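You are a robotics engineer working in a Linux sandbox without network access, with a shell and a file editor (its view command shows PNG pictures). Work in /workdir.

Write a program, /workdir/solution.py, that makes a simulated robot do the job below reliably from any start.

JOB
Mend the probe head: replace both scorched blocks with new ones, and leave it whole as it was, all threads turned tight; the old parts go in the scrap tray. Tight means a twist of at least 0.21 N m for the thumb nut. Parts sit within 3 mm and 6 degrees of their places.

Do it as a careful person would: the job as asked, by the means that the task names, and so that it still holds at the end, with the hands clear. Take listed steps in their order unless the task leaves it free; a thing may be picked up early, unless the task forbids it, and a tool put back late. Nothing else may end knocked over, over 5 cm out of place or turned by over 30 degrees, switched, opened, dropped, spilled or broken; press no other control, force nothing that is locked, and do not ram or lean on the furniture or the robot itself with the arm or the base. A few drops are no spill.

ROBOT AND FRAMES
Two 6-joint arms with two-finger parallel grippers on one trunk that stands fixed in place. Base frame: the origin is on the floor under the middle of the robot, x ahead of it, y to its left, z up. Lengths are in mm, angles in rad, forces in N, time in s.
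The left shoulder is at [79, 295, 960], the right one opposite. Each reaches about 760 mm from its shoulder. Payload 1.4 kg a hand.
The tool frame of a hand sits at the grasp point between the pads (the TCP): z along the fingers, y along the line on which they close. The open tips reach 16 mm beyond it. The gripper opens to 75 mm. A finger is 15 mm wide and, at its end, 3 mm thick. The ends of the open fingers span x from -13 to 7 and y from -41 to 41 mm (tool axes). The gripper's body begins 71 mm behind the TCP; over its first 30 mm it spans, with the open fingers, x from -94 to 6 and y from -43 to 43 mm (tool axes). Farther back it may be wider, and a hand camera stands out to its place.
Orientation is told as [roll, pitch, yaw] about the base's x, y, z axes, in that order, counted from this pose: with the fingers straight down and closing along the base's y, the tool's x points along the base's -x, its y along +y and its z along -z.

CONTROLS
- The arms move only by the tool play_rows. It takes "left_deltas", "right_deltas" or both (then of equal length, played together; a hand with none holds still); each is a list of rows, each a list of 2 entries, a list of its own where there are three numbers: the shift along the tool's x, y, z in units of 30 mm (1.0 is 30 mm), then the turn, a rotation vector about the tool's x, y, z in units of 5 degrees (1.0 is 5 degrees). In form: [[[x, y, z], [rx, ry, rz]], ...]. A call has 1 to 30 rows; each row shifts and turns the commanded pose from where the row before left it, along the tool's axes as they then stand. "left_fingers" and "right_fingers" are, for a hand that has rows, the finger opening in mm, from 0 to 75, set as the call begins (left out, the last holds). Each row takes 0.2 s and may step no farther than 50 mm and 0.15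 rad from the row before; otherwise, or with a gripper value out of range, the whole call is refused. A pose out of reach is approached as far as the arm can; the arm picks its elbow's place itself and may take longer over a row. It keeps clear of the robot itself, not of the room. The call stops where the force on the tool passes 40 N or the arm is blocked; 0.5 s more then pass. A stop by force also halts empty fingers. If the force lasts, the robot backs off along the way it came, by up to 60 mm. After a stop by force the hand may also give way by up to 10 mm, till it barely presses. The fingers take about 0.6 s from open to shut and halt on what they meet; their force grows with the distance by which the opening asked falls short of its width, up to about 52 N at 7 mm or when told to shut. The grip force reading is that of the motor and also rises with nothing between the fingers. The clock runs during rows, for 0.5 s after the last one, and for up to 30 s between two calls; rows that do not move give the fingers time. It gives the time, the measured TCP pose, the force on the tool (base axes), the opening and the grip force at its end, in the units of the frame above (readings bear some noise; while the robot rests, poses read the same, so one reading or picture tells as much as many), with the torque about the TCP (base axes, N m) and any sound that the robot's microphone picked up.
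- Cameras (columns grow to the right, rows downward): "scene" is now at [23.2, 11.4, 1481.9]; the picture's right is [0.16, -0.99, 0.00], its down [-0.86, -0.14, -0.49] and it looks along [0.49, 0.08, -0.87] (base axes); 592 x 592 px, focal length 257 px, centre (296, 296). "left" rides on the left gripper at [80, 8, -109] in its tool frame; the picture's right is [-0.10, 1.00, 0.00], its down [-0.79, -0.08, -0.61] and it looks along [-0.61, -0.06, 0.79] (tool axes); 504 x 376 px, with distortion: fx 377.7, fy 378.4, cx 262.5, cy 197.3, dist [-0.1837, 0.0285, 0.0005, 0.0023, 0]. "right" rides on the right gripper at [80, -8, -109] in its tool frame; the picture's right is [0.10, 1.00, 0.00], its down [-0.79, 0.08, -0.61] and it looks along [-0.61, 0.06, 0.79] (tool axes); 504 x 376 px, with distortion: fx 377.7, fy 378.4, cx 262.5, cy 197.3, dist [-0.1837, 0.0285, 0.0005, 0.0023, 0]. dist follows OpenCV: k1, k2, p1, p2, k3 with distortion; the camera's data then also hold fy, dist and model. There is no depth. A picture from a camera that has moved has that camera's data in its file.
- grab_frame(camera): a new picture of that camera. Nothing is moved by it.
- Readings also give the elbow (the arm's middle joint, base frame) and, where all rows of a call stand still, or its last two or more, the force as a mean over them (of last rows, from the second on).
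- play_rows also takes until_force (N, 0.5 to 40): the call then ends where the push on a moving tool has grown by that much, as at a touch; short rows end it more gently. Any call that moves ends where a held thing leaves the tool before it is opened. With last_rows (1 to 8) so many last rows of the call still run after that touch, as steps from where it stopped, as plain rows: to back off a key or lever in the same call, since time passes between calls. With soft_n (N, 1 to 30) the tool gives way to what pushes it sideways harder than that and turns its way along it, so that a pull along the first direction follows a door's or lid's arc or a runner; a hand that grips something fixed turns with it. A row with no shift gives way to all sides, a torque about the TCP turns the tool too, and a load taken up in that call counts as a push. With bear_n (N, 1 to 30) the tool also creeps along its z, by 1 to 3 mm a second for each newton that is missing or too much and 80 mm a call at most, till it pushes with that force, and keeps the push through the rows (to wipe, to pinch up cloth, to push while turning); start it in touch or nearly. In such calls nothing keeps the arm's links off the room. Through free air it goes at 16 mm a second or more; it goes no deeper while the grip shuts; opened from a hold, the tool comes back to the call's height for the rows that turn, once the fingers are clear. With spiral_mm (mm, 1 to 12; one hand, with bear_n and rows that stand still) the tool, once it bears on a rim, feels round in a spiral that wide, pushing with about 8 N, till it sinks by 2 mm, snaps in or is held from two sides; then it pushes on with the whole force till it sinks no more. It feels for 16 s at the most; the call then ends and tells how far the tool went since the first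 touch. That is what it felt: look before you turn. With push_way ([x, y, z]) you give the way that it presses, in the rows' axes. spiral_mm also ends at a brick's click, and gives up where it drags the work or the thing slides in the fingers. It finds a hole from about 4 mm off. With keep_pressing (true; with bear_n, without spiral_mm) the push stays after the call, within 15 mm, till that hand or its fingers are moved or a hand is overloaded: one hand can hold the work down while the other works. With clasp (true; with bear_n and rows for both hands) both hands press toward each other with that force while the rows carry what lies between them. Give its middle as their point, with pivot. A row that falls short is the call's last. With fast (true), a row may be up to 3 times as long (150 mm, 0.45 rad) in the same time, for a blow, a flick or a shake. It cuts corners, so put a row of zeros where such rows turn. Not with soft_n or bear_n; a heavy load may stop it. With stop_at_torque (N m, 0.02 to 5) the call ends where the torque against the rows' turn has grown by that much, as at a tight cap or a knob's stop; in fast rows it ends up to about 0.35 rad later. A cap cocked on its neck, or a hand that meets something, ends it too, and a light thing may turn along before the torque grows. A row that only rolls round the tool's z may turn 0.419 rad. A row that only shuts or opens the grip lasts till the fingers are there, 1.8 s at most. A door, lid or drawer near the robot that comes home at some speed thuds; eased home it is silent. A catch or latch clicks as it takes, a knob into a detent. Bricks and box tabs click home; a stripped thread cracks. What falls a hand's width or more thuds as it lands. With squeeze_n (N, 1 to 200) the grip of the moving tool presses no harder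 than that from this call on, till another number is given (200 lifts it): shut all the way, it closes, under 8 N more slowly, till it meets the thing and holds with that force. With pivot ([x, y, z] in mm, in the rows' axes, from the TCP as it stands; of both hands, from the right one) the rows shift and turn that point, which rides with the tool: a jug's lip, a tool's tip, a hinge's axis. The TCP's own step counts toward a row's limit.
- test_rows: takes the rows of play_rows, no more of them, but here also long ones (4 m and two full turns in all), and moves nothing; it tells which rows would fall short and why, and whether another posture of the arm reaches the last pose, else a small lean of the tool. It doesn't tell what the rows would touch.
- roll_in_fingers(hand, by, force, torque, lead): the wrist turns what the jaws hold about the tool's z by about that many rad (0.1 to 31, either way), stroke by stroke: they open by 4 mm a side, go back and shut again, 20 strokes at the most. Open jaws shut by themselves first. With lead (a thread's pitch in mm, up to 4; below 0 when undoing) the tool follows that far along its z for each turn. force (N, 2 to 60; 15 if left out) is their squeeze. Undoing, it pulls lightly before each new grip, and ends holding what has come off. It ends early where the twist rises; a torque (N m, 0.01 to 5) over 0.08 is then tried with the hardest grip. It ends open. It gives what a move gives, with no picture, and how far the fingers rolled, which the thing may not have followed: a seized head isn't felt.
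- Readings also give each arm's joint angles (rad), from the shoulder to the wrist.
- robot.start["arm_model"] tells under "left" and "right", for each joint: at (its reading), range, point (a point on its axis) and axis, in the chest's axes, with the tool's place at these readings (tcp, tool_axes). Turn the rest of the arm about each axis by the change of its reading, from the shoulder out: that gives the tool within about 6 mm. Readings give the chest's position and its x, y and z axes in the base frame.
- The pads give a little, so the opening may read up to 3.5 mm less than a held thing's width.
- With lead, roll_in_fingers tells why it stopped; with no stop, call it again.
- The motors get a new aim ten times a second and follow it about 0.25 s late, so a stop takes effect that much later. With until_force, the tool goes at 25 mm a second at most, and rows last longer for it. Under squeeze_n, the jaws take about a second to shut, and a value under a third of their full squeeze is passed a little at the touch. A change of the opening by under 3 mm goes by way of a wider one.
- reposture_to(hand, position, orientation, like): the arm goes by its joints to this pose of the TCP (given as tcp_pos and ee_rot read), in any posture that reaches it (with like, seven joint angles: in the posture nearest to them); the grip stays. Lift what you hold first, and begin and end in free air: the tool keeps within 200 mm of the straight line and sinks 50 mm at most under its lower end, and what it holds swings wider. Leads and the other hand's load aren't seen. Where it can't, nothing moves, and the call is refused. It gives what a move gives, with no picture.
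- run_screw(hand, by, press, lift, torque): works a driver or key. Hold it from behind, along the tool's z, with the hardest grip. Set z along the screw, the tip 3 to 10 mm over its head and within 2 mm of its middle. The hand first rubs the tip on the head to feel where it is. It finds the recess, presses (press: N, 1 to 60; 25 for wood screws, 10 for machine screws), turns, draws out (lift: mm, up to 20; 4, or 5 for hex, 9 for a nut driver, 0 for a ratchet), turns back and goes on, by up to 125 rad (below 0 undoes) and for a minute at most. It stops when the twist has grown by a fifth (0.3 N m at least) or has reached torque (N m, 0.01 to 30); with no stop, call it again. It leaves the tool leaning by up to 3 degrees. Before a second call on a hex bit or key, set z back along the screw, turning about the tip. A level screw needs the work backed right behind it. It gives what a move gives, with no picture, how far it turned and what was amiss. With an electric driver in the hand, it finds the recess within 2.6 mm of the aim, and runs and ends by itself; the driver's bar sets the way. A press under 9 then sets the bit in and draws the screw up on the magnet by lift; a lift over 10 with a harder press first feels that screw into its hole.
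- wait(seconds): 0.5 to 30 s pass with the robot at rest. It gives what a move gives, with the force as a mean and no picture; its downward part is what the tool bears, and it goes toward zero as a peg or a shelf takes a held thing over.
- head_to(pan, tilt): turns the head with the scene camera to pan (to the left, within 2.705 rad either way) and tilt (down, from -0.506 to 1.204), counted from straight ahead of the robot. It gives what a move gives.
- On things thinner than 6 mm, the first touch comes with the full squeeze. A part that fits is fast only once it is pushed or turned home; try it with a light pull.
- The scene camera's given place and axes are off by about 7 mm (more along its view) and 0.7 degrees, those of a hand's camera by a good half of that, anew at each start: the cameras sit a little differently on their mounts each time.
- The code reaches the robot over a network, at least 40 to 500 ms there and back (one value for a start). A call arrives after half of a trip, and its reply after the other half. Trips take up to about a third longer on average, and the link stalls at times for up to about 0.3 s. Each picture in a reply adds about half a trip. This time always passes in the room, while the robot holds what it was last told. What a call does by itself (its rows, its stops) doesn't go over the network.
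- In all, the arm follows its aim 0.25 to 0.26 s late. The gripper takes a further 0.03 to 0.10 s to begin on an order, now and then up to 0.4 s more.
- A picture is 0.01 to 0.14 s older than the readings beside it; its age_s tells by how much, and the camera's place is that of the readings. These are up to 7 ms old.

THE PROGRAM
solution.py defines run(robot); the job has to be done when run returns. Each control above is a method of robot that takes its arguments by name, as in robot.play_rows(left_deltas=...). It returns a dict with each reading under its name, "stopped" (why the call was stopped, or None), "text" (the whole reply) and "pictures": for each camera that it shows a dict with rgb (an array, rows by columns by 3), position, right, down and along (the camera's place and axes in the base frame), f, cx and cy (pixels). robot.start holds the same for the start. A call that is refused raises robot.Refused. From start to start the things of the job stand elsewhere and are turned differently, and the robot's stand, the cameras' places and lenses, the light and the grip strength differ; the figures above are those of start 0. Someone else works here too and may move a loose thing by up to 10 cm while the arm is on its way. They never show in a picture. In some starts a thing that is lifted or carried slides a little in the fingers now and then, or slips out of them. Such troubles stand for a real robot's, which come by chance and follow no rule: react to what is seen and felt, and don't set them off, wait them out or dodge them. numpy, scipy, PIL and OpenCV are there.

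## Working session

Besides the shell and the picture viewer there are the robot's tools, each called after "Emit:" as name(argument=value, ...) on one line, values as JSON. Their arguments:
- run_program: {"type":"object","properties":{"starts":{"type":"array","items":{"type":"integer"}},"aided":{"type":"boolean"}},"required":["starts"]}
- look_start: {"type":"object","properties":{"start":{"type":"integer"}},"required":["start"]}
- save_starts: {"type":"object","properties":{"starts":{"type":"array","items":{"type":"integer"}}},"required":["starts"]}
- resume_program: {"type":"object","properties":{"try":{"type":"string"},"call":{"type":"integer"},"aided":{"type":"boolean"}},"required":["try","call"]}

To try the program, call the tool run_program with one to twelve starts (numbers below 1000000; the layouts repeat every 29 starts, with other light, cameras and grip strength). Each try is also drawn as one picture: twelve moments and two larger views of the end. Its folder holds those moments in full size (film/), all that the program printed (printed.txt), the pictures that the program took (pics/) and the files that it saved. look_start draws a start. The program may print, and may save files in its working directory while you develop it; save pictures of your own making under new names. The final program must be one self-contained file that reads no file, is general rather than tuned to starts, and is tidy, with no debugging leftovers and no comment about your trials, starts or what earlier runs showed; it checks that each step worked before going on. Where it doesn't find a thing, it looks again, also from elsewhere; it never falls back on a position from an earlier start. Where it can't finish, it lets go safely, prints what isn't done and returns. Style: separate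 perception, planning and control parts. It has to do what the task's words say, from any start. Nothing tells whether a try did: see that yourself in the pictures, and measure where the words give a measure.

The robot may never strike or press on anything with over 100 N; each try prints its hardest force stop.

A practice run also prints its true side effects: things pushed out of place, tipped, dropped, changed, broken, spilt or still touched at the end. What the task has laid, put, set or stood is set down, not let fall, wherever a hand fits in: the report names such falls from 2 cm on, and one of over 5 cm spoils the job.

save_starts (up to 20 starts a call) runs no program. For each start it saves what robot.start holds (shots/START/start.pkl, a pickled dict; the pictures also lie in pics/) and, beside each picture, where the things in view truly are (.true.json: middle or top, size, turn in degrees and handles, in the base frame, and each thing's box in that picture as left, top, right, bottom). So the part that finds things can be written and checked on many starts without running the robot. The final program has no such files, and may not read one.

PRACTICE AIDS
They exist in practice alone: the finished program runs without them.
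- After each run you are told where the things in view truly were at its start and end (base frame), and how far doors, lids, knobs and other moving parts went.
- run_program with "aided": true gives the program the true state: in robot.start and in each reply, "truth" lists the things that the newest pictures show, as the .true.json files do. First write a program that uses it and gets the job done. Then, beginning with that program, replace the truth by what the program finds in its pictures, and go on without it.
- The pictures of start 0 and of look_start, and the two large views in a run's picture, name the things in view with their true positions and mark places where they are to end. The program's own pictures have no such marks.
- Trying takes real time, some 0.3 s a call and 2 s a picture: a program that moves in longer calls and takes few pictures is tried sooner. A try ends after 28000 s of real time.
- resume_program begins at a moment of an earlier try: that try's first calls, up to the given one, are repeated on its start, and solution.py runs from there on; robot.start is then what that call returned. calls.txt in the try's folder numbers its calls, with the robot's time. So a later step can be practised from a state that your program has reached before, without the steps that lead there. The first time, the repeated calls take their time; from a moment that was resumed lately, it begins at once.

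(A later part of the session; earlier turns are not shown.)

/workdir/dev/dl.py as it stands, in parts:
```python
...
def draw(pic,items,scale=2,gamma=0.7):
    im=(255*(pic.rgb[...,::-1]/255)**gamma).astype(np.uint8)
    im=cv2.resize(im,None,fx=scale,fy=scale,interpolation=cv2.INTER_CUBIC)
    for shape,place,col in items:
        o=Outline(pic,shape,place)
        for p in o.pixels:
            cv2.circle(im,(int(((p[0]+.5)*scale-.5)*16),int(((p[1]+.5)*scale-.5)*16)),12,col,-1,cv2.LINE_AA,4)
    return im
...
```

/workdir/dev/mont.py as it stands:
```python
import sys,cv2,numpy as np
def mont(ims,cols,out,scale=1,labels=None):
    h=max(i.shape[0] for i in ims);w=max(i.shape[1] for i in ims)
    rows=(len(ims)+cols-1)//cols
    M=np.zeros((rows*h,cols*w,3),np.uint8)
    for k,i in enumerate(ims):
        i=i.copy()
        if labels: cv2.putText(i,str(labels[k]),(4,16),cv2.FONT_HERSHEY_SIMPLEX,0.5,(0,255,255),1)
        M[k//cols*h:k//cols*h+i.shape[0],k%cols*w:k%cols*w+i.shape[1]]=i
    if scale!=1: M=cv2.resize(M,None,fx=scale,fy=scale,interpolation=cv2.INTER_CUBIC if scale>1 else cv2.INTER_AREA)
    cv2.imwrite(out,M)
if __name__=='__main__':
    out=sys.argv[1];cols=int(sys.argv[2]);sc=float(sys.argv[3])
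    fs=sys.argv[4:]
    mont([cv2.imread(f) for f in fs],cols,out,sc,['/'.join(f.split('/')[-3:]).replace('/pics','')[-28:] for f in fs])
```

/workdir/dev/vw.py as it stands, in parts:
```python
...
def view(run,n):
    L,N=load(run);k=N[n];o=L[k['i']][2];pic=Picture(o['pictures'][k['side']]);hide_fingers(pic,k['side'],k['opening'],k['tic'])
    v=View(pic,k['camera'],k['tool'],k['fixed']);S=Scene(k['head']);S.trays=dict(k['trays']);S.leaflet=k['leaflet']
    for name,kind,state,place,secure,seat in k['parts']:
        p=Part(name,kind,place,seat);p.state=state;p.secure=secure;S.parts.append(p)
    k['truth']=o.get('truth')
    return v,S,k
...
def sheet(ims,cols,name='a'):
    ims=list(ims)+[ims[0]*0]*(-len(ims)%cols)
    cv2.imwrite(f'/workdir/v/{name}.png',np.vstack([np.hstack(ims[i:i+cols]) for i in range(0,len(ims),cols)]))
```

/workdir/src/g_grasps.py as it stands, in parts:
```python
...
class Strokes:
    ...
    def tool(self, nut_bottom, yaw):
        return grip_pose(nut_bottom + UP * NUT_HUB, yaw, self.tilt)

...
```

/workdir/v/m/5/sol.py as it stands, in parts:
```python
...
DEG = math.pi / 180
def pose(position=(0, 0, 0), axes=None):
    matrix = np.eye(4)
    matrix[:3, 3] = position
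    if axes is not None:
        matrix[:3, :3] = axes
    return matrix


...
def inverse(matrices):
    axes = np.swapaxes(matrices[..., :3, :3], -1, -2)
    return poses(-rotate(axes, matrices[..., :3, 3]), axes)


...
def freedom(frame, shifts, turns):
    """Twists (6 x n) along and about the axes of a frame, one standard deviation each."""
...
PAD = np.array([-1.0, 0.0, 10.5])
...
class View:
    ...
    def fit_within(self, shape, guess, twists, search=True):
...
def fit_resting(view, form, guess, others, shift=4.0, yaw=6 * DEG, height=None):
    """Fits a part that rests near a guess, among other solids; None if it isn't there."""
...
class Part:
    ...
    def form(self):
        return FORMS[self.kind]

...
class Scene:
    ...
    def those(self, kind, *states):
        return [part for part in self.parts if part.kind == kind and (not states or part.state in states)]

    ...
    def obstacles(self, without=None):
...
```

```bash
cd /workdir; cat src/k_nuts.py src/l_job.py
```

```text
# =============================================================================
# Control, part 4: the thumb nuts
# =============================================================================

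STROKE_GRIP, LEAD = 20.0, PITCH / (2 * math.pi)
SEATING_TORQUE, WANTED_TORQUE, LEAST_TORQUE = 0.15, 0.38, 0.29


class Fitter(Handler):
    """Turns the thumb nuts, stroke by stroke about their studs."""

    def ready_strokes(self, nut):
        strokes = plan_strokes(self.models, self.scene, nut)
        if strokes is None:
            raise Trouble(f"no hand can turn the {nut.name}")
        arm = self.arms[strokes.side]
        self.calibrate(arm)
        return arm, plan_strokes([arm.model], self.scene, nut) or strokes

    def swing(self, arm, strokes, bottom, start, end, fingers, offset=np.eye(4), **options):
        """Sets the fingers, then turns the hand about a nut from one yaw to another. Shut, they follow the thread."""
        turns = np.linspace(0, end - start, 2 + int(abs(end - start) / (3 * DEG)))[1:]
        rises = turns * LEAD * (fingers != STROKE_OPENING)
        way = strokes.tool(bottom + np.outer(rises, UP), start + turns) @ offset
        return arm.follow(way, angle=0.36, pause=1, fingers=fingers, fast=True, **options)

    def stroke(self, arm, strokes, nut, start, end, **options):
        """Grips the nut and turns it. Tells whether the torque ended that."""
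        stop = self.swing(arm, strokes, nut.place[:3, 3], start, end, STROKE_GRIP, **options)
        if arm.opening() < 24:
            raise Trouble(f"the fingers have lost the {nut.name}")
        self.check(arm, stop if stop and "torque" not in stop else None)
        self.set_rise(nut, nut.place[2, 3] - nut.seat[2, 3] + LEAD * (strokes.yaw(arm.where()) - start))
        return bool(stop)

    def swing_back(self, arm, strokes, nut, end):
        self.check(arm, self.swing(arm, strokes, nut.place[:3, 3], strokes.yaw(arm.where()), end, STROKE_OPENING))
        arm.anchor()

    @staticmethod
    def set_rise(nut, rise):
        nut.place = shifted(nut.seat, UP * np.clip(rise, 0, THREAD_TOP + 0.5 - NUT_SEAT))

    def see_nut(self, arm, nut):
        """Looks how far above its seat the nut is. Its reckoned height stands unless that is clearly another."""
        reckoned = nut.place[2, 3] - nut.seat[2, 3]
        rise = nut_rise(self.look(arm, nut), nut.seat, reckoned)
        if rise is not None and abs(rise - reckoned) > 1.6:
            self.set_rise(nut, rise)
        return rise

    def straddle(self, arm, strokes, nut, yaws):
        """Looks at the nut from each of the yaws, and goes down round it at the last."""
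        seen = False
        for yaw in yaws:
            self.travel(arm, standoff(strokes.tool(nut.place[:3, 3], yaw), 24), STROKE_OPENING)
            seen |= self.see_nut(arm, nut) is not None
        if not seen:
            nut.state = "lost"
            raise Trouble(f"the {nut.name} is not on its stud")
        tool = strokes.tool(nut.place[:3, 3], yaws[-1])
        self.check(arm, arm.move(shifted(tool, UP * 14), 16))
        arm.settle(shifted(tool, UP * 14), 2.0, 4.0, 1.5 * DEG)
        self.check(arm, arm.nudge(UP * (tool[2, 3] - arm.height()), 9, until_force=14))

    def comes_up(self, arm):
        """Pulls lightly at the gripped nut. If it holds, the pull is taken back."""
        start, command = arm.height(), arm.command
        for pull, least in ((5.5 - min(0.0, arm.lag()[2] + 1), 1.3), (6.5, 5.5)):
            stop = arm.nudge(UP * pull, 8)
            if stop or arm.height() - start < least:
                arm.glide(command[None], 8)
                return False
        return True

    def unscrew(self, nut):
        """Turns a nut off its stud and stands it on the bench."""
        arm, strokes = self.ready_strokes(nut)
        low, high = strokes.low, strokes.high
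        self.straddle(arm, strokes, nut, (high, (low + high) / 2, low))
        nut.secure = False
        for count in range(1, math.ceil(13 * 2 * math.pi / (high - low))):
            self.stroke(arm, strokes, nut, low, high)
            if nut.place[2, 3] > self.scene.head[2, 3] + THREAD_TOP - 1.3 * PITCH:
                hold = inverse(arm.where()) @ nut.place
                if self.comes_up(arm):
                    nut.place = arm.where() @ hold
                    arm.load_up(nut, nut.form.size[0])
                    self.check(arm, arm.set_fingers(0))
                    return self.set_aside(arm)
            self.swing_back(arm, strokes, nut, low)
            if count % 4 == 0:
                self.see_nut(arm, nut)
        raise Trouble(f"the {nut.name} does not come off")

    def screw_on(self, nut):
        """Puts a nut on its stud unless it is there already, runs it down and turns it tight."""
        arm, strokes = self.ready_strokes(nut)
        if nut.state == "fitted":
            self.straddle(arm, strokes, nut, (strokes.low, strokes.high))
        else:
            self.put_on(arm, strokes, nut)
        self.run_down(arm, strokes, nut)
        self.tighten(arm, strokes, nut)

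    def put_on(self, arm, strokes, nut):
        """Sets the nut on its stud and turns it by a stroke, until a light pull shows that the thread has caught."""
        top = THREAD_TOP - NUT_SEAT
        start, seats = nut.seat[:3, 3] + UP * top, planar(nut.seat[:3, 3], np.arange(0, 360, 15) * DEG)
        self.fetch(nut, lambda: (seats, np.zeros(len(seats))), [arm.model], [strokes.tilt])
        for _ in range(5):
            first = strokes.tool(start, strokes.high)
            seat = upright(start, yaw_of(first @ arm.hold))
            self.align(arm, seat)
            if not self.feel_in(arm, seat):
                self.lift_off(arm, seat)
                continue
            pressed = np.r_[start[:2], arm.load_place()[2, 3] - 2.5]
            self.swing(arm, strokes, pressed, strokes.high, strokes.low, None, inverse(first) @ seat @ inverse(arm.hold))
            self.check(arm)
            if not self.comes_up(arm):
                arm.unload("fitted")
                self.set_rise(nut, top - LEAD * (strokes.high - strokes.low))
                return self.swing_back(arm, strokes, nut, strokes.high)
            self.check(arm)
        raise Trouble(f"the {nut.name} does not catch its thread")

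    def run_down(self, arm, strokes, nut):
        """Turns the nut until it meets the plate. One that runs hard before that is taken off again."""
        stops = 0
        for count in range(1, math.ceil(13 * 2 * math.pi / (strokes.high - strokes.low))):
            stopped = self.stroke(arm, strokes, nut, strokes.high, strokes.low, stop_at_torque=SEATING_TORQUE)
            stops = stops + 1 if stopped else 0
            self.swing_back(arm, strokes, nut, strokes.high)
            if stopped or count % 4 == 1:
                rise = self.see_nut(arm, nut)
                if stopped and (nut.place[2, 3] - nut.seat[2, 3] if rise is None else rise) < 1.6:
                    return self.set_rise(nut, 0)
            if stops == 4:
                self.unscrew(nut)
                break
        raise Trouble(f"the {nut.name} does not come down on the plate")

    def tighten(self, arm, strokes, nut):
        """Turns on in small steps until the twist, beyond what the open hand reads, is well over the one asked."""
        stud, twist = nut.seat[:3, 3], 0.0
        for attempt in range(6):
            yaw = strokes.high - (10 + 7 * attempt) * DEG
            self.swing_back(arm, strokes, nut, strokes.high)
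            self.swing_back(arm, strokes, nut, yaw)
            idle = arm.reading("torque")[2]
            arm.set_fingers(0)
            for step in np.arange(1, 13) * 3 * DEG:
                self.check(arm, arm.move(strokes.tool(stud, yaw - step)))
                twist = max(twist, arm.reading("torque")[2] - idle)
                if twist > WANTED_TORQUE:
                    break
            arm.set_fingers(STROKE_OPENING)
            if twist > (LEAST_TORQUE if attempt else WANTED_TORQUE):
                break
        self.check(arm, arm.nudge(UP * 26, 12))
        rise = self.see_nut(arm, nut)
        nut.secure = twist > LEAST_TORQUE and rise is not None and rise < 1.6
        if not nut.secure:
            raise Trouble(f"the {nut.name} is not down and tight")
# =============================================================================
# The job
# =============================================================================

# A step is given up once it has been taken this often; a failure counts twice.
TRIES_PER_STEP = 10


class Job(Fitter):
    """Works out from the state of the parts which step comes next, and takes it."""

    def __init__(self, robot):
        super().__init__(robot)
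        self.plate, self.blocks_known = None, False

    def take_stock(self):
        self.survey()
        scene = self.scene

        def fitted(name, kind, x, height):
            scene.parts.append(Part(name, kind, scene.seat(x, height), scene.seat(x, height)))
            return scene.parts[-1]

        for end, x in zip(("left", "right"), STUD_X):
            fitted(f"{end} thumb nut", "nut", x, NUT_SEAT)
        for number, x in enumerate(SOCKET_X, 1):
            fitted(f"block from socket {number}", "new", x, BLOCK_SEAT).secure = False
        self.plate = fitted("guard plate", "plate", 0, PLATE_SEAT)
        grip = best_hop(self.models, scene, self.plate, scene.bench_spots(self.plate))
        if grip:
            scene.kept_free = Shape().add(Shape().box(PLATE_SIZE[0] + 20, PLATE_SIZE[1] + 50, 0, 10), grip.target)

    def remove_plate(self):
        self.scene.kept_free = Shape()
        self.move_aside(self.plate)

    def sort_blocks(self):
        """Tells the scorched blocks in the open head from the sound ones."""
        scene, kinds = self.scene, {}
        blocks = scene.those("new", "fitted")
        for _, view in self.views_of(scene.head[:3, 3] + UP * 30, 210, 4):
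            for block in blocks if view.fixed else ():
                kinds[block] = kind_of_block(view, block.seat, scene.obstacles(block)) or kinds.get(block)
            if Counter(kinds.values()) == {"old": 2, "new": len(blocks) - 2}:
                for block in blocks:
                    block.kind, block.secure = kinds[block], True
                self.blocks_known = True
                return
        raise Trouble("the two scorched blocks can't be told from the others")

    def find_spares(self):
        scene = self.scene
        for _, view in self.views_round(scene.trays.get("green", scene.head)[:3, 3]):
            self.see_tray("green", view)
            for fit in self.unknown_parts("new", view):
                if scene.tray_at(fit.place[:3, 3]) == "green" or fit.support > 0.6:
                    number = len(scene.those("new")) - 1
                    scene.parts.append(Part(f"spare block {number}", "new", fit.place))
            if len(scene.those("new", "loose")) >= len(scene.empty_sockets()):
                return
        raise Trouble("not enough spare blocks are to be found")

    def fit_spare(self, spare):
        self.fit(spare, [seat @ upright([0, 0, 0], yaw) for seat in self.scene.empty_sockets() for yaw in (0, math.pi)])

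    def is_mended(self):
        return self.blocks_known and len(self.scene.those("new", "fitted")) == len(SOCKET_X)

    def steps(self):
        """The steps that can be taken now, by name, the most pressing first."""
        if self.plate is None:
            yield "find the probe head and the trays", self.take_stock
            return
        scene, plate = self.scene, self.plate
        for arm in self.arms.values():
            if arm.load:
                yield f"set the {arm.load.name} down", partial(self.set_aside, arm)
                return
        for colour in sorted(TRAYS.keys() - scene.trays.keys()):
            yield f"find the {colour} tray", partial(self.search_tray, colour)
        for part in scene.parts:
            if part.state == "lost":
                yield f"find the {part.name}", partial(self.search, part)
            elif part.state == "loose" and part.kind != "old" and not part.stands_free():
                yield f"stand the {part.name} on the bench", partial(self.move_aside, part)
        for block in scene.those("old", "fitted", "loose") if "red" in scene.trays else ():
            yield f"scrap the {block.name}", partial(self.scrap, block)
        if self.is_mended():
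            if plate.state == "loose":
                yield "put the guard plate back", partial(self.fit, plate, [plate.seat])
            for nut in scene.those("nut", "fitted", "loose"):
                if plate.state == "fitted" and not nut.secure:
                    yield f"screw the {nut.name} on tight", partial(self.screw_on, nut)
        elif plate.state == "fitted":
            for nut in scene.those("nut", "fitted"):
                yield f"unscrew the {nut.name}", partial(self.unscrew, nut)
            if not scene.those("nut", "fitted"):
                yield "take the guard plate off", self.remove_plate
        elif not self.blocks_known:
            yield "find the scorched blocks", self.sort_blocks
        elif scene.empty_sockets():
            if len(scene.those("new", "loose", "lost")) < len(scene.empty_sockets()):
                yield "find the spare blocks", self.find_spares
            for spare in sorted(scene.those("new", "loose"), key=lambda part: np.linalg.norm(part.place[:2, 3])):
                yield f"fit the {spare.name}", partial(self.fit_spare, spare)

    def not_done(self):
        if self.plate is None:
            return ["the whole job"]
        scene = self.scene
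        checks = {"the scorched blocks replaced": self.is_mended(),
                  "the old blocks in the scrap tray": len(scene.those("old", "scrapped")) == 2,
                  "the guard plate in its seat": self.plate.state == "fitted"}
        checks.update({f"the {nut.name} tight": nut.secure for nut in scene.those("nut")})
        return [name for name, done in checks.items() if not done]

    def attempt(self, name, action):
        """Takes a step, and gets the hands clear if it goes wrong. Tells whether it worked."""
        try:
            action()
            return True
        except Trouble as trouble:
            print(f"Could not {name}: {trouble}.")
        for arm in self.arms.values():
            if self.plate and not arm.parked:
                try:
                    self.come_clear(arm)
                except Trouble as trouble:
                    print(f"Could not get the {arm.side} hand clear: {trouble}.")
        return False

    def lay_down(self, arm):
        """The last resort for a load with no free spot: lowers it where it is until it rests, and lets go."""
        self.sink(arm, SETTING_PUSH, arm.height() - BENCH_Z)
        self.let_go(arm, "lost", None)

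    def work(self):
        taken = Counter()
        while True:
            name, action = next(((name, action) for name, action in self.steps() if taken[name] < TRIES_PER_STEP),
                                (None, None))
            if name is None:
                break
            taken[name] += 1 if self.attempt(name, action) else 2
        for arm in self.arms.values():
            if arm.load:
                self.attempt(f"lay the {arm.load.name} down", partial(self.lay_down, arm))
            if self.plate:
                self.attempt(f"park the {arm.side} arm", partial(self.park, arm))
        missing = self.not_done()
        print("Not done: " + "; ".join(missing) + "." if missing else "The probe head is mended.")


def run(robot):
    Job(robot).work()
```

```bash
cd /workdir; cat src/b_vision.py src/h_arm.py; cat dev/vw.py dev/ed.py
```

```text
# =============================================================================
# Perception, part 1: pictures, and fitting the edges of a known shape to them
# =============================================================================

# Colours as (log red/green, log blue/green), with the cast taken out: the middle and the spread.
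COLOURS = {
    "orange": ((0.52, -1.05), (0.22, 0.50)),
    "brass": ((0.28, -1.20), (0.22, 0.55)),
    "beige": ((0.04, -0.27), (0.11, 0.15)),
    "grey": ((0.00, 0.00), (0.13, 0.14)),
    "brown": ((0.17, -0.27), (0.14, 0.24)),
    "blue": ((-0.70, 0.48), (0.42, 0.135)),
    "bench": ((-0.37, 0.19), (0.21, 0.11)),
    "green": ((-0.95, -0.60), (0.45, 0.27)),
    "red": ((1.30, -0.08), (0.50, 0.35)),
    "dark": ((0.02, -0.03), (0.22, 0.20)),
}


class Picture:
    """One camera picture with its lens and its colour maps."""

    def __init__(self, data, balance=((0.0, 0.0), 70.0)):
        self.rgb = np.asarray(data["rgb"], np.float32)
        self.height, self.width = self.rgb.shape[:2]
        self.focal = np.array([data["f"], data.get("fy", data["f"])], float)
        self.centre = np.array([data["cx"], data["cy"]], float)
        self.dist = np.array(data.get("dist", np.zeros(5)), float)
        axes = np.column_stack([data["right"], data["down"], data["along"]])
        self.given_pose = pose(data["position"], Rotation.from_matrix(axes).as_matrix())
        self.smooth = cv2.GaussianBlur(self.rgb, (0, 0), 0.7)
        logs = np.log(self.smooth + 4.0)
        self.chroma = np.dstack([logs[..., 0] - logs[..., 1], logs[..., 2] - logs[..., 1]])
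        self.balance = self.bench_balance() or balance
        self.chroma -= np.float32(self.balance[0])
        self.hidden = np.zeros((self.height, self.width), bool)
        self.maps = {}

    def bench_balance(self):
        """The picture's colour cast and the brightness of the bench; None if it shows too little of that."""
        colours, middle = self.chroma[::3, ::3].reshape(-1, 2), COLOURS["bench"][0]
        for window in (0.24, 0.18, 0.12):
            near = np.linalg.norm(colours - middle, axis=1) < window
            if near.mean() < 0.06:
                return None
            middle = np.median(colours[near], axis=0)
        return middle - COLOURS["bench"][0], float(np.median(self.smooth[::3, ::3].mean(axis=2).ravel()[near]))

    def colour(self, name):
        """How well each pixel matches a colour, from 0 to 1."""
        if name not in self.maps:
            middle, spread = COLOURS[name]
            far = (((self.chroma - np.float32(middle)) / np.float32(spread)) ** 2).sum(axis=2)
            if name in ("dark", "brown"):
                far = far + (self.smooth.mean(axis=2) / (65 if name == "dark" else 1.15 * self.balance[1])) ** 4
            self.maps[name] = 1 / (1 + (far / 2) ** 2)
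        return self.maps[name]

    def project(self, points):
        """Pixels of points given in the camera's frame."""
        flat = points[..., :2] / np.maximum(points[..., 2:], 1.0)
        flat = flat * np.minimum(1, 1.3 / np.maximum(np.linalg.norm(flat, axis=-1, keepdims=True), 1e-9)) \
            if self.dist.any() else flat
        x, y = flat[..., 0], flat[..., 1]
        k1, k2, p1, p2, k3 = self.dist
        r2 = x * x + y * y
        radial = 1 + r2 * (k1 + r2 * (k2 + r2 * k3))
        bent = np.stack([x * radial + 2 * p1 * x * y + p2 * (r2 + 2 * x * x),
                         y * radial + 2 * p2 * x * y + p1 * (r2 + 2 * y * y)], axis=-1)
        return bent * self.focal + self.centre

    def rays(self, pixels):
        """Directions in the camera's frame that the pixels look along."""
        matrix = np.array([[self.focal[0], 0, self.centre[0]], [0, self.focal[1], self.centre[1]], [0, 0, 1]])
        flat = cv2.undistortPointsIter(np.asarray(pixels, float).reshape(-1, 1, 2), matrix, self.dist, None, None,
                                       (cv2.TERM_CRITERIA_COUNT, 15, 0)).reshape(-1, 2)
        return np.column_stack([flat, np.ones(len(flat))])

    def shows(self, pixels, border=3):
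        """Which pixels lie in the picture and clear of the fingers."""
        x, y = np.rint(pixels[..., 0]).astype(int), np.rint(pixels[..., 1]).astype(int)
        inside = (x >= border) & (y >= border) & (x < self.width - border) & (y < self.height - border)
        return inside & ~self.hidden[np.clip(y, 0, self.height - 1), np.clip(x, 0, self.width - 1)]

    def motion(self, points, twists):
        """Pixel shifts (n x 2 x k) of the points under each of the twists."""
        moves = twists[:3].T[None] + np.cross(twists[3:].T[None], points[:, None])
        return (self.project(points[:, None] + 0.01 * moves) - self.project(points)[:, None]).transpose(0, 2, 1) * 100


def sample(image, pixels):
    pixels = np.asarray(pixels, np.float32)
    grid = pixels.reshape(len(pixels), -1, 2)
    values = cv2.remap(image, grid[..., 0], grid[..., 1], cv2.INTER_LINEAR, borderMode=cv2.BORDER_REPLICATE)
    return values.reshape(pixels.shape[:-1] + image.shape[2:])


class Shape:
    """Points on the edges of a rigid thing, and the convex solids that it is made of.

    Each point has the edge's direction, the normals of the two faces that meet there, the ways into
    those faces, and the thing's colour.
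    """

    FIELDS = ("points", "along", "normals", "inward", "colours", "alone")

    def __init__(self):
        self.points, self.along = np.zeros((0, 3)), np.zeros((0, 3))
        self.normals, self.inward = np.zeros((0, 2, 3)), np.zeros((0, 2, 3))
        self.colours, self.alone = np.zeros(0, object), np.zeros(0, bool)
        self.solids = []

    def edge(self, start, end, normals, inward, colour, alone, step):
        start, end = np.array(start, float), np.array(end, float)
        count = max(1, round(np.linalg.norm(end - start) / step))
        part = Shape()
        part.points = start + np.outer((np.arange(count) + 0.5) / count, end - start)
        part.along = np.tile(unit(end - start), (count, 1))
        part.normals, part.inward = np.tile(normals, (count, 1, 1)), np.tile(inward, (count, 1, 1))
        part.colours, part.alone = np.full(count, colour, object), np.full(count, alone)
        return self.add(part)

    def prism(self, outline, low, high, colour, edges="top bottom sides", hole=False, alone=True, step=3.0,
              corner=0.0):
        """An upright prism over a counter-clockwise outline. Alone: its surroundings have another colour."""
        outline = np.column_stack([outline, np.zeros(len(outline))])
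        ways = unit(np.roll(outline, -1, axis=0) - outline)
        outward = np.cross(ways, UP) * (-1 if hole else 1)
        for i, (a, b) in enumerate(zip(outline, np.roll(outline, -1, axis=0))):
            a_in, b_in, out = a + ways[i] * corner, b - ways[i] * corner, outward[i]
            second = np.zeros(3) if hole else out
            if "top" in edges:
                self.edge(a_in + UP * high, b_in + UP * high, [UP, second], [-out, -UP], colour, alone, step)
            if "bottom" in edges:
                self.edge(a_in + UP * low, b_in + UP * low, [-UP, second], [-out, UP], colour, alone, step)
            if "sides" in edges:
                self.edge(a + UP * (low + 1), a + UP * (high - 1), [outward[i - 1], out], [-ways[i - 1], ways[i]],
                          colour, alone, step)
        if not hole:
            normals = np.vstack([outward, UP, -UP])
            self.solids.append((normals, np.r_[(outward * outline).sum(axis=1), high, -low]))
        return self

    def box(self, length, width, low, high, x=0.0, y=0.0):
        """A solid with no edges to look for."""
        return self.prism(rectangle(length, width, x, y), low, high, None, "")

    def add(self, other, place=None, only_hiding=False):
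        place = np.eye(4) if place is None else place
        axes = place[:3, :3].T
        if not only_hiding:
            moved = (apply(place, other.points), other.along @ axes, other.normals @ axes, other.inward @ axes,
                     other.colours, other.alone)
            for field, values in zip(self.FIELDS, moved):
                setattr(self, field, np.concatenate([getattr(self, field), values]))
        self.solids += [(n @ axes, d + n @ axes @ place[:3, 3]) for n, d in other.solids]
        return self

    def hides(self, eye, points, skin=0.4):
        """Which points a solid hides from the eye."""
        hidden = np.zeros(len(points), bool)
        for normals, offsets in self.solids:
            room = offsets - skin - normals @ eye
            rate = (points - eye) @ normals.T
            with np.errstate(divide="ignore", invalid="ignore"):
                cross = room / rate
            enter = np.where(rate < 0, cross, 0).max(axis=1)
            leave = np.where(rate >= 0, cross, 1).min(axis=1)
            hidden |= np.maximum(enter, 0) < np.minimum(leave, 1)
        return hidden


def rectangle(length, width, x=0.0, y=0.0):
    return np.array([[-1, -1], [1, -1], [1, 1], [-1, 1]]) * [length / 2, width / 2] + [x, y]


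def circle(radius, x=0.0, y=0.0, sides=20):
    angles = np.arange(sides) * 2 * math.pi / sides
    return np.column_stack([np.cos(angles), np.sin(angles)]) * radius + [x, y]


def ring(length, width, height=0.0, step=10.0):
    """Points round a rectangle."""
    corners = rectangle(length, width)
    sides = [np.linspace(a, b, max(2, round(np.linalg.norm(b - a) / step)), endpoint=False)
             for a, b in zip(corners, np.roll(corners, -1, axis=0))]
    return np.column_stack([np.vstack(sides), np.full(sum(map(len, sides)), height)])


class Outline:
    """The edge points of a shape that a picture should show, for one pose in the camera's frame."""

    def __init__(self, picture, shape, place, border=3):
        eye = inverse(place)[:3, 3]
        facing = np.einsum("nfk,nk->nf", shape.normals, unit(eye - shape.points))
        front = facing > 0.12
        points = apply(place, shape.points)
        pixels = picture.project(points)
        keep = front.any(axis=1) & (points[:, 2] > 25) & (picture.shows(pixels, border) if border else True)
        index = np.flatnonzero(keep)
        index = index[~shape.hides(eye, shape.points[index])]
        self.index, self.points, self.pixels = index, points[index], pixels[index]
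        self.crease = front[index].all(axis=1)
        self.colours, self.alone = shape.colours[index], shape.alone[index] & ~self.crease
        self.along = unit(picture.project(apply(place, shape.points[index] + shape.along[index])) - self.pixels)
        across = self.along[:, ::-1] * [1, -1]
        inward = shape.inward[index, facing[index].argmax(axis=1)]
        inner = picture.project(apply(place, shape.points[index] + inward)) - self.pixels
        self.across = across * np.where((across * inner).sum(axis=1) > 0, -1, 1)[:, None]

    def __len__(self):
        return len(self.index)

    def edges_near(self, picture, reach, count=3):
        """Offsets along each outward normal of the likeliest picture edges, and their strengths."""
        steps = np.arange(-reach - 3, reach + 4, dtype=np.float32)
        lines = self.pixels[:, None] + steps[None, :, None] * self.across[:, None]
        profile = sum(sample(picture.smooth, lines + side * self.along[:, None]) for side in (-1.2, 0, 1.2)) / 3
        match = np.zeros(lines.shape[:2], np.float32)
        for name in set(self.colours):
            chosen = self.colours == name
            match[chosen] = sample(picture.colour(name), lines[chosen])
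        slope = np.linalg.norm(profile[:, 2:] - profile[:, :-2], axis=2)
        contrast = slope[:, 2:-2] / (profile[:, 3:-3].mean(axis=2) + 25)
        inner, outer = np.maximum(match[:, :-6], match[:, 1:-5]), match[:, 6:]
        fits = inner * np.where(self.crease[:, None], outer, np.where(self.alone[:, None], 1 - 0.8 * outer, 1))
        before, here, after = slope[:, 1:-3], slope[:, 2:-2], slope[:, 3:-1]
        peak = (here >= before) & (here > after) & picture.shows(lines[:, 3:-3], 2)
        strength = peak * fits * contrast ** 2 / (contrast ** 2 + 0.12 ** 2)
        offsets = steps[3:-3] + 0.5 * (before - after) / np.minimum(before - 2 * here + after, -1e-6)
        best = np.argsort(-strength, axis=1)[:, :count]
        strength = np.take_along_axis(strength, best, 1)
        return np.where(strength > 0, np.take_along_axis(offsets, best, 1), 0), strength


class Fit:
    """A shape's pose in the camera's frame, with the measures of how far it can be trusted."""

    def __init__(self, place, support, count, information):
        self.place, self.support, self.count, self.information = place, support, count, information
        self.rise = 0.0


def search_shape(picture, shape, place, twists, rounds=4, tries=1200):
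    """Finds a shape roughly, by drawing poses and keeping those whose outline sits on its colours."""
    random = np.random.default_rng(0)
    spread = np.eye(twists.shape[1])
    total = np.zeros(twists.shape[1])
    start = place
    for _ in range(rounds):
        outline = Outline(picture, shape, place, border=0)
        chosen = np.flatnonzero(outline.alone & (np.abs(outline.pixels - picture.centre) < picture.width * 0.6).all(1))
        if len(chosen) < 8:
            break
        chosen = random.permutation(chosen)[:220]
        motion = picture.motion(outline.points[chosen], twists)
        draws = random.normal(size=(tries, len(total))) @ spread.T
        draws[0] = 0
        moves = np.einsum("nak,tk->nta", motion, draws)
        gap = float(np.clip(0.22 * np.sqrt((moves ** 2).mean()), 1.5, 6))
        pixels = outline.pixels[chosen, None] + moves
        step = gap * outline.across[chosen, None]
        score = np.zeros(pixels.shape[:2])
        for name in set(outline.colours[chosen]):
            rows = outline.colours[chosen] == name
            blurred = cv2.GaussianBlur(picture.colour(name), (0, 0), gap * 0.6)
            score[rows] = sample(blurred, pixels[rows] - step[rows]) - sample(blurred, pixels[rows] + step[rows])
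        score = np.where(picture.shows(pixels), score, 0.1).mean(axis=0) - 0.003 * ((draws + total) ** 2).sum(axis=1)
        elite = draws[np.argsort(-score)[:tries // 40]]
        middle = elite[:tries // 150].mean(axis=0)
        total = total + middle
        spread = np.linalg.cholesky(1.3 * np.cov(elite.T).reshape(len(total), -1) + 0.03 * spread @ spread.T)
        place = twist_pose(twists @ total) @ start
    return place


def fit_shape(picture, shape, guess, twists, start=None, reaches=(12, 6, 4)):
    """Draws a shape's edges onto those of the picture. The twists tell how far the guess may be off."""
    size = twists.shape[1]
    values = np.zeros(size)
    if start is not None:
        change = start @ inverse(guess)
        spin = turn_vector(change)
        values = np.linalg.lstsq(twists, np.r_[turn(-spin / 2) @ change[:3, 3], spin], rcond=None)[0]
    result = Fit(guess, 0.0, 0, np.eye(size))
    for reach in reaches:
        outline = Outline(picture, shape, twist_pose(twists @ values) @ guess)
        if len(outline) < 6:
            return Fit(guess, 0.0, 0, np.eye(size))
        offsets, strength = outline.edges_near(picture, reach)
        slopes = np.einsum("na,nak->nk", outline.across, picture.motion(outline.points, twists))
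        change = np.zeros(size)
        for window in np.geomspace(reach / 2, max(0.8, reach / 6), 6):
            misses = offsets - (slopes @ change)[:, None]
            weights = strength * np.exp(-0.5 * (misses / window) ** 2)
            weights /= weights.sum(axis=1, keepdims=True) + 0.12
            trust = 1 / (1.5 + 0.5 * window ** 2)
            information = trust * (slopes.T * weights.sum(axis=1)) @ slopes + np.eye(size)
            change = np.linalg.solve(information, trust * slopes.T @ (weights * offsets).sum(axis=1) - values)
        values = values + change
        found = weights.sum(axis=1)
        result = Fit(twist_pose(twists @ values) @ guess, float(found.mean()), float(found.sum()), information)
    return result
# =============================================================================
# Control, part 1: moving one arm and keeping track of where its hand truly is
# =============================================================================

ROW_SHIFT, ROW_TURN, ROWS_PER_CALL = 30.0, 5 * DEG, 30


class Trouble(Exception):
    """A step did not work out."""


class NoWay(Trouble):
    """No free way to a pose was found, and nothing has moved."""


class Link:
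    """The robot, with its newest readings."""

    def __init__(self, robot):
        self.robot, self.readings = robot, robot.start
        self.balances = {camera: Picture(data).balance for camera, data in robot.start["pictures"].items()}

    def call(self, name, **arguments):
        try:
            reply = getattr(self.robot, name)(**arguments)
        except self.robot.Refused as refusal:
            raise Trouble(f"{name} was refused: {refusal}") from refusal
        if "left_tcp_pos" in reply:
            self.readings = reply
        return reply

    def picture(self, camera):
        """A picture, taken once the arms have stopped swaying."""
        self.call("wait", seconds=0.6)
        picture = Picture(self.call("grab_frame", camera=camera)["pictures"][camera], self.balances[camera])
        self.balances[camera] = picture.balance
        return picture


class Arm:
    """One arm. Poses are true ones in the base frame, unless they are called read or commanded.

    Its load has a pose in the tool's frame as it was gripped, the grasp, and one as it was last seen, the hold.
    """

    def __init__(self, link, side):
        self.link, self.side = link, side
        start = link.robot.start
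        chest = pose(start["chest position"], Rotation.from_matrix(np.transpose(start["chest axes"])).as_matrix())
        self.model = ArmModel(side, Linkage(start["arm_model"][side], chest))
        self.command = self.read()
        self.tool_in_camera = inverse(Picture(start["pictures"][side]).given_pose) @ self.read()
        self.parked, self.calibrated = False, False
        self.load, self.grasp, self.hold, self.width = None, None, None, 0.0

    def reading(self, name):
        return np.array(self.link.readings[f"{self.side}_{name}"], float)

    def opening(self):
        return float(self.reading("gripper_width"))

    def push(self):
        """How hard the hand presses down."""
        return float(self.reading("ft_force")[2])

    def read(self):
        axes = Rotation.from_euler("xyz", self.reading("ee_rot")).as_matrix() @ FINGERS_DOWN
        return pose(self.reading("tcp_pos"), axes)

    def joints(self):
        return self.model.linkage.solve(self.read())[0]

    def where(self):
        return corrected(self.read(), self.model.error(self.joints(), self.read()))

    def camera(self):
        return self.where() @ inverse(self.tool_in_camera)

    def picture(self):
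        """A picture with the fingers masked. Until the arm is calibrated, they show where the camera sits."""
        picture = self.link.picture(self.side)
        if not self.calibrated:
            fit = find_tool(picture, self.side, self.opening(), self.tool_in_camera)
            self.tool_in_camera = fit.place if fit.support > 0.5 else self.tool_in_camera
        hide_fingers(picture, self.side, self.opening(), self.tool_in_camera)
        return picture

    def locate(self, picture, shape, place, hint=None):
        """The hand's true pose from a picture of a shape whose place is known, and how sure that is; or None."""
        axes, guess = self.camera()[:3, :3].T, inverse(self.camera()) @ place
        best = None
        for widening in (1.5, 4.0):
            root = self.model.doubt(self.joints()) * widening
            shifts, turns = axes @ root[:3], axes @ root[3:]
            twists = np.vstack([shifts + np.cross(self.tool_in_camera[:3, 3], turns.T).T, turns])
            fits = [fit_shape(picture, shape, guess, twists)]
            if fits[0].support < 0.62 or np.abs(turns).max() > DEG:
                fits.append(fit_shape(picture, shape, guess, twists, search_shape(picture, shape, guess, twists)))
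            if hint is not None:
                fits.append(fit_shape(picture, shape, guess, twists, inverse(self.camera()) @ hint))
            fit = max(fits, key=lambda each: each.support)
            if fit.support > (0.45 if best is None else best[0] + 0.05) and fit.count > 25:
                scale = np.linalg.inv(root)
                best = (fit.support, place @ inverse(fit.place) @ self.tool_in_camera,
                        scale.T @ (fit.information - np.eye(6)) @ scale)
            if fit.support > 0.55 or fit.count < 10 or not self.calibrated:
                break
        return best and best[1:]

    def learn(self, tool, information):
        self.model.learn(self.joints(), self.read(), difference(tool, self.read()), information)

    def learn_height(self, change):
        self.learn(shifted(self.where(), UP * change), np.diag([0, 0, 0.5, 0, 0, 0]))

    def height(self):
        return self.where()[2, 3]

    def lag(self):
        """How far the command is ahead of the hand: a shift and a turn."""
        return difference(self.command, self.read())

    def anchor(self):
        """In free air the command lies about the reading: draws the reckoned command a little toward that."""
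        lag, creep = self.lag(), np.r_[[0.4] * 3, [0.08 * DEG] * 3]
        limits = np.r_[[5.0] * 3, [1.4 * DEG] * 3]
        self.command = corrected(self.read(), np.clip(lag - np.clip(0.25 * lag, -creep, creep), -limits, limits))

    def play(self, commands, fingers=None, **options):
        """Runs the commanded pose through the given ones. Gives the reason if that ended early, else None."""
        self.parked = False
        for first in range(0, len(commands), ROWS_PER_CALL):
            rows, reached = [], self.command
            for command in commands[first:first + ROWS_PER_CALL]:
                step = inverse(reached) @ command
                rows.append([(step[:3, 3] / ROW_SHIFT).tolist(), (turn_vector(step) / ROW_TURN).tolist()])
                reached = command
            arguments = {f"{self.side}_deltas": rows, **options}
            if fingers is not None:
                arguments[f"{self.side}_fingers"] = float(min(fingers, FULL_OPENING))
            reply = self.link.call("play_rows", **arguments)
            self.command = reached
            if "robot's body" in reply["text"]:
                self.model.mount_margin += 6
            if reply["stopped"] or "out of reach" in reply["text"]:
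                self.command = self.read()
                return reply["stopped"] or "the pose is out of reach"
        return None

    def glide(self, commands, step=36.0, angle=0.14, pause=0, **options):
        """Runs smoothly through commanded poses, after some rows of rest for the fingers."""
        way = np.concatenate([self.command[None], straight(self.command, commands[0], 10), commands[1:]])
        return self.play([self.command] * pause + list(paced(self.model.linkage, way, step, angle)), **options)

    def follow(self, way, **options):
        return self.glide(self.model.aim(np.array(way))[0], **options)

    def move(self, target, step=24.0, **options):
        return self.follow([target], step=step, **options)

    def nudge(self, change, step=16.0, **options):
        """Moves the commanded pose by a shift and a turn, whatever the hand is doing."""
        return self.glide(corrected(self.command, np.r_[change, 0, 0, 0][:6])[None], step, **options)

    def settle(self, target, across, height, angle, tries=2):
        """Leads the command on until the hand, which trails it, is this near the target. Only for free air."""
        for _ in range(tries):
            miss = difference(target, self.where())
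            off = np.repeat([np.linalg.norm(miss[:2]) > across, abs(miss[2]) > height, np.linalg.norm(miss[3:]) > angle],
                            [2, 1, 3])
            if not off.any() or self.nudge(0.7 * miss * off) or np.abs(self.lag()[:3]).max() > 9:
                break

    def set_fingers(self, opening):
        return self.play([self.command], fingers=opening)

    def holds(self):
        return self.load is not None and self.opening() > 0.55 * self.width

    def load_place(self):
        return self.where() @ self.hold

    def load_up(self, part, width):
        """Notes that the fingers have shut on a part: it is in their middle, and square unless they stand wider."""
        hold = inverse(self.where()) @ part.place
        hold[1, 3] -= apply(hold, part.form.middle)[1]
        self.load, self.width = part, max(width, self.opening())
        self.grasp = self.hold = squared(hold) if self.opening() < width + 2.5 else hold
        part.state, part.secure = "held", False

    def unload(self, state, place=None):
        """Notes that the hand is rid of its load, and gives that part."""
        part, self.load = self.load, None
        part.state, part.place = state, self.load_place() if place is None else place
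        return part
"""rebuild views of a run from its notes"""
from dl import *
_C={}
def load(run):
    if run not in _C:
        _C.clear();d=run if run.startswith('/') else f'/workdir/runs/{run}'
        _C[run]=(pickle.load(open(d+'/log.pkl','rb')),pickle.load(open(d+'/notes.pkl','rb')))
    return _C[run]
def view(run,n):
    L,N=load(run);k=N[n];o=L[k['i']][2];pic=Picture(o['pictures'][k['side']]);hide_fingers(pic,k['side'],k['opening'],k['tic'])
    v=View(pic,k['camera'],k['tool'],k['fixed']);S=Scene(k['head']);S.trays=dict(k['trays']);S.leaflet=k['leaflet']
    for name,kind,state,place,secure,seat in k['parts']:
        p=Part(name,kind,place,seat);p.state=state;p.secure=secure;S.parts.append(p)
    k['truth']=o.get('truth')
    return v,S,k
def crop(v,items,centre,half=60,scale=4,text='',gamma=.65,mask=False):
    pic=v.picture;c=v.pixels(np.array([centre]))[0][0];x0,y0=(np.rint(c)-half).astype(int)
    im=(255*(np.clip(pic.rgb[...,::-1],0,255)/255)**gamma).astype(np.uint8)
    if mask: im[pic.hidden]=im[pic.hidden]//2+np.uint8([60,0,60])
    im=cv2.warpAffine(im,np.array([[scale,0,(.5-x0)*scale-.5],[0,scale,(.5-y0)*scale-.5]],float),(2*half*scale,)*2,flags=cv2.INTER_CUBIC)
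    for shape,place,col in items:
        for p in Outline(pic,shape,inverse(v.camera)@place).pixels:
            cv2.circle(im,(int(((p[0]-x0+.5)*scale-.5)*16),int(((p[1]-y0+.5)*scale-.5)*16)),18,col,-1,cv2.LINE_AA,4)
    cv2.putText(im,text,(4,14),0,.5,(255,255,255),1,cv2.LINE_AA)
    return im
def sheet(ims,cols,name='a'):
    ims=list(ims)+[ims[0]*0]*(-len(ims)%cols)
    cv2.imwrite(f'/workdir/v/{name}.png',np.vstack([np.hstack(ims[i:i+cols]) for i in range(0,len(ims),cols)]))
def sub(path, pairs):
    s=open(path).read()
    for a,b in pairs:
        assert s.count(a)==1,(path,a,s.count(a))
        s=s.replace(a,b)
    open(path,'w').write(s)
def between(path, start, end, new):
    """replace from the text start up to (not including) the text end (None: end of file)"""
    s=open(path).read();assert s.count(start)==1,(start,s.count(start));i=s.index(start);j=len(s) if end is None else s.index(end,i)
    open(path,'w').write(s[:i]+new+s[j:])
```

```bash
cd /workdir; cat dev/tail.py | head -150; cat dev/tc; cat dev/dl.py | head -40
```

```text
# ---- dev tracing (not part of the final program) ----
import pickle,traceback,time
np.set_printoptions(suppress=True,precision=2,linewidth=220)
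class Rec:
    def __init__(s,r,offset=0): s.r=r;s.start=r.start;s.Refused=r.Refused;s.log=[('start',{},r.start)];s.offset=offset;s.notes={}
    def n(s): return s.offset+len(s.log)-1
    def __getattr__(s,n):
        def f(**k):
            o=getattr(s.r,n)(**k);s.log.append((n,k,o if n=='grab_frame' else {**o,'pictures':{}}));return o
        return f
    def save(s): pickle.dump(s.log,open('log.pkl','wb'));pickle.dump(s.notes,open('notes.pkl','wb'));TR.flush()
TR=open('trace.txt','w')
def tr(*a): print(*a,file=TR)
def caller():
    skip=('<lambda>','<genexpr>','play','glide','follow','look','work','attempt','run','caller','<module>','go','_play','_look')
    names=[f.name for f in traceback.extract_stack()[::-1] if f.filename==caller.__code__.co_filename and f.name not in skip]
    return '<'.join(names[:4])
_play=Arm.play
def play(a,commands,fingers=None,**k):
    r=_play(a,commands,fingers,**k);o=a.link.readings;lag=a.lag();W=a.where()
    J=a.link.robot.job;H=inverse(J.scene.head) if J.scene else np.eye(4)
    ld='' if not a.load else 'load %s'%(H@W@a.hold)[:3,3].round(1)
    tr(f'[{a.link.robot.n()}] t={o["clock"]:.0f} {a.side[0]} {caller()} n={len(commands)}',f'f={fingers:.0f}' if fingers is not None else '','tcp',(H@W)[:3,3].round(1),'lag',lag[:3].round(1),(lag[3:]/DEG).round(1),'F',np.round(o[a.side+'_ft_force']),'Tz',round(o[a.side+'_torque'][2],2),'w',a.opening(),ld,(r or '')[:40])
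    return r
Arm.play=play
_look=Looker.look
def look(J,arm,without=None):
    before=arm.where();v=_look(J,arm,without);R=J.link.robot;d=difference(v.tool,before)
    tr(f'[{R.n()}] LOOK {arm.side[0]} {caller()} fixed={v.fixed}',d[:3].round(1),(d[3:]/DEG).round(2),'tilt',round(math.acos(min(1,-v.tool[2,2]))/DEG))
    R.notes[R.n()]=dict(side=arm.side,camera=v.camera,tool=v.tool,fixed=v.fixed,tic=arm.tool_in_camera,opening=arm.opening(),load=arm.load and arm.load.kind,hold=arm.hold,grasp=arm.grasp,head=J.scene.head,parts=[(p.name,p.kind,p.state,p.place.copy(),p.secure,p.seat) for p in J.scene.parts],trays=dict(J.scene.trays),leaflet=J.scene.leaflet,i=len(R.log)-1,caller=caller(),without=without and without.name)
    return v
Looker.look=look
_held=fit_held
def fit_held(view,form,hold):
    h,slid=_held(view,form,hold);d=None if h is None else difference(h,hold)
    tr('      hold',d if d is None else (d[:3].round(1),(d[3:]/DEG).round(1)),'SLID'*int(slid));return h,slid
_srise=seat_rise
def seat_rise(view,form,seat,others):
    r=_srise(view,form,seat,others);tr('      seat rise',r and round(r,1));return r
_sight=Looker.sighting
def sighting(J,part,view):
    r=_sight(J,part,view);tr('      sighting',part.name,r if r is None else ((inverse(J.scene.head)@r)[:3,3].round(1),round(lean_of(r)/DEG)));return r
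Looker.sighting=sighting
_tray=Looker.see_tray
def see_tray(J,colour,view):
    b=J.scene.trays.get(colour);r=_tray(J,colour,view)
    if r: d=difference(J.scene.trays[colour],np.eye(4) if b is None else b);tr('      tray',colour,d[:2].round(1),round(d[5]/DEG,1))
    return r
Looker.see_tray=see_tray
_rise=nut_rise
def nut_rise(view,seat,expected):
    r=_rise(view,seat,expected);tr('      rise',r and round(r,1),'reckoned',round(expected,1));return r
_see=Looker.see_part
def see_part(J,arm,part,view):
    before=part.place;z=arm.height();r=_see(J,arm,part,view);d=difference(part.place,before)
    tr('      see',part.name,r,d[:3].round(1),round(d[5]/DEG,1),'dz',round(arm.height()-z,1));return r
Looker.see_part=see_part
def keep(J,name):
    R=J.link.robot;J.link.robot=None;rd=J.link.readings;J.link.readings={k:v for k,v in rd.items() if k not in('pictures',)}
    pickle.dump((J,R.n()),open(f'ck_{R.n()}.pkl','wb'));J.link.robot=R;J.link.readings=rd
    tr('STEP',name,'from call',R.n(),'t',rd['clock']);TR.flush()
_attempt=Job.attempt
def attempt(J,name,action):
    keep(J,name)
    def traced():
        try: action()
        except Trouble as t: tr('TROUBLE',t);raise
    return _attempt(J,name,traced)
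Job.attempt=attempt
import sys as _sys,types as _types
_m=_types.ModuleType('devsol');_sys.modules['devsol']=_m
for _k,_v in list(globals().items()):
    if isinstance(_v,type) and _v.__module__==Job.__module__ and _v is not Job: _v.__module__='devsol';setattr(_m,_k,_v)
Job.__module__='devsol';_m.Job=Job
def begin(robot,ck=None):
    if ck is None:
        R=Rec(robot);J=Job(R)
    else:
        J,n=pickle.load(open(ck,'rb'));R=Rec(robot,n);J.link.robot=R
        for p in J.scene.parts if J.scene else (): p.place=np.array(p.place)
    R.job=J
    return R,J
def run(robot):
    R,J=begin(robot,CK)
    try: J.work()
    finally: R.save()
#!/bin/bash
# tc run from to : very compact trace
/workdir/dev/tv $1 $2 $3 | sed -E 's/\] \[[^]]*\] F/] F/; s/ Tz [-0-9.]+//; s/array\(//g; s/\]\)/]/g' | cut -c1-165
"""dev loader: executes src parts in one namespace"""
import glob,pickle,sys,json,time
for _f in sorted(glob.glob('/workdir/src/[a-z]_*.py')):
    exec(compile(open(_f).read(),_f,'exec'))
sys.path.insert(0,'/workdir/dev')
from mont import mont
np.set_printoptions(suppress=True,precision=2,linewidth=170)
def readpose(o,h): return pose(o[h+'_tcp_pos'],Rotation.from_euler('xyz',o[h+'_ee_rot']).as_matrix()@FINGERS_DOWN)
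def draw(pic,items,scale=2,gamma=0.7):
    im=(255*(pic.rgb[...,::-1]/255)**gamma).astype(np.uint8)
    im=cv2.resize(im,None,fx=scale,fy=scale,interpolation=cv2.INTER_CUBIC)
    for shape,place,col in items:
        o=Outline(pic,shape,place)
        for p in o.pixels:
            cv2.circle(im,(int(((p[0]+.5)*scale-.5)*16),int(((p[1]+.5)*scale-.5)*16)),12,col,-1,cv2.LINE_AA,4)
    return im
def logpics(run):
    """(hand, picture data, last readings, truth)"""
    L=pickle.load(open(run+'/log.pkl','rb'));out=[];last=None
    for n,k,o in L:
        if 'left_tcp_pos' in o: last=o
        if n=='grab_frame': out.append((k['camera'],o['pictures'][k['camera']],last,o.get('truth')))
    return out
def load_ck(path):
    import types
    m=types.ModuleType('devsol');m.__dict__.update(globals());sys.modules['devsol']=m
    return pickle.load(open(path,'rb'))[0]
```

```bash
cd /workdir; grep -n "" runs/022_start118/trace.txt | grep -n -i "plate" | head -50 | cut -c1-220
```

```text
147:147:STEP take the guard plate off from call 143 t 310.8
148:148:[144] t=317 r travel<pick<move_aside<remove_plate n=21 f=64 tcp [ 6.  -0.7 87.7] lag [0.7 0.8 0.7] [-0.3 -0.3  0.4] F [ 3.  1. -0.] Tz -0.02 w 63.8  
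149:149:[146] LOOK r make_sure_of<pick<move_aside<remove_plate fixed=True [ 0.9 -1.2  0. ] [-0.36  0.5  -0.18] tilt 10
297:297:STEP put the guard plate back from call 284 t 496.6
300:300:      see guard plate True [-18.    6.2   0. ] 0.8 dz -0.9
531:531:TROUBLE the guard plate does not go in
533:533:STEP set the guard plate down from call 518 t 826.4
547:547:STEP put the guard plate back from call 531 t 840.9
550:550:      see guard plate True [0.5 5.1 0. ] -0.1 dz 1.2
786:786:TROUBLE the guard plate does not go in
788:788:STEP set the guard plate down from call 770 t 1174.9
802:802:STEP put the guard plate back from call 783 t 1189.2
805:805:      see guard plate True [-0.3  1.9  0. ] 0.4 dz 1.5
1046:1046:TROUBLE the guard plate does not go in
1048:1048:STEP set the guard plate down from call 1027 t 1527.0
1060:1060:STEP put the guard plate back from call 1038 t 1539.9
1063:1063:      see guard plate True [ 0.  -0.4  0. ] 0.2 dz -4.0
1306:1306:TROUBLE the guard plate does not go in
1308:1308:STEP set the guard plate down from call 1284 t 1880.2
1318:1318:STEP put the guard plate back from call 1293 t 1891.3
1321:1321:      see guard plate True [-0.1 -0.3  0. ] 0.1 dz -4.1
1559:1559:TROUBLE the guard plate does not go in
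1561:1561:STEP set the guard plate down from call 1534 t 2228.6
1562:1562:TROUBLE there is no place to set the guard plate down
1563:1563:STEP set the guard plate down from call 1534 t 2228.6
1564:1564:TROUBLE there is no place to set the guard plate down
1565:1565:STEP set the guard plate down from call 1534 t 2228.6
1566:1566:TROUBLE there is no place to set the guard plate down
1568:1568:STEP lay the guard plate down from call 1534 t 2228.6
```

```bash
cd /workdir/dev; cat > a_tmp.py <<'E'
from vw import *
ims=[]
for n in (287,294):
    v,S,k=view('022_start118',n)
    p=S.those('plate')[0]
    place=p.place if p.state!='held' else v.tool@k['hold']
    im=draw(v.picture,[(p.form.shape,inverse(v.camera)@place,(0,255,0))],1.6)
    ims.append(im)
    # support along length
    for s in np.arange(-50,51,6):
        g=place@pose([s,0,0])
        if p.state!='held':
            f=fit_resting(v,p.form,g,S.obstacles(p))
        else:
            pads = inverse(v.camera) @ v.tool @ pose(PAD)
            f=v.fit_within(p.form.shape,g,freedom(pads,(2.2,.5,2.2),np.array([.8,1,.8])*DEG))
        print(n,s,f and ((inverse(place)@f.place)[:3,3].round(1),round(f.support,2),round(f.count)))
sheet(ims,2)
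E
python a_tmp.py
```

```text
287 -50 None
287 -44 (array([-56.4, -18.7,   0. ]), 0.47, 105)
287 -38 None
287 -32 (array([-27.6, -18.3,   0. ]), 0.48, 100)
287 -26 None
287 -20 (array([-18.5, -18.2,   0. ]), 0.59, 122)
287 -14 (array([-14.4, -18.1,   0. ]), 0.54, 108)
287 -8 (array([-11.5, -18.1,   0. ]), 0.54, 106)
287 -2 (array([-10.5, -18.1,   0. ]), 0.53, 104)
287 4 (array([ 19.4, -17.6,   0. ]), 0.82, 132)
287 10 (array([ 19.4, -17.6,   0. ]), 0.82, 132)
287 16 (array([ 19.5, -17.6,   0. ]), 0.82, 132)
287 22 (array([ 19.5, -17.6,   0. ]), 0.82, 132)
287 28 (array([ 19.5, -17.6,   0. ]), 0.82, 132)
287 34 (array([ 19.6, -17.6,   0. ]), 0.82, 132)
287 40 (array([ 19.8, -17.6,   0. ]), 0.79, 123)
287 46 (array([ 57.4, -17.1,   0. ]), 0.71, 82)
294 -50 (array([-43.9,  -0. ,   2.5]), 0.4, 81)
294 -44 (array([-43.5,  -0. ,   2.6]), 0.4, 80)
294 -38 (array([-38.2,   0. ,   2.3]), 0.41, 81)
294 -32 (array([-38. ,   0. ,   2.4]), 0.41, 81)
294 -26 (array([-24.9,  -0.1,   1.2]), 0.39, 81)
294 -20 (array([-12.4,  -0.1,   0.4]), 0.51, 100)
294 -14 (array([-12.3,  -0.1,   0.4]), 0.51, 100)
294 -8 (array([-12.2,  -0.1,   0.4]), 0.51, 101)
294 -2 (array([-1.2, -0.2, -0.8]), 0.44, 82)
294 4 (array([-0.1, -0.2, -0.6]), 0.47, 85)
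294 10 (array([13.3, -0.6, -3. ]), 0.43, 73)
294 16 (array([22. , -0.3, -2.6]), 0.59, 92)
294 22 (array([25.5, -0.3, -2.7]), 0.71, 108)
294 28 (array([25.5, -0.3, -2.7]), 0.71, 108)
294 34 (array([32.6, -0.3, -3.2]), 0.53, 76)
294 40 (array([37.7, -0.3, -3.6]), 0.53, 74)
294 46 (array([46.3, -0.4, -4.3]), 0.48, 61)
```

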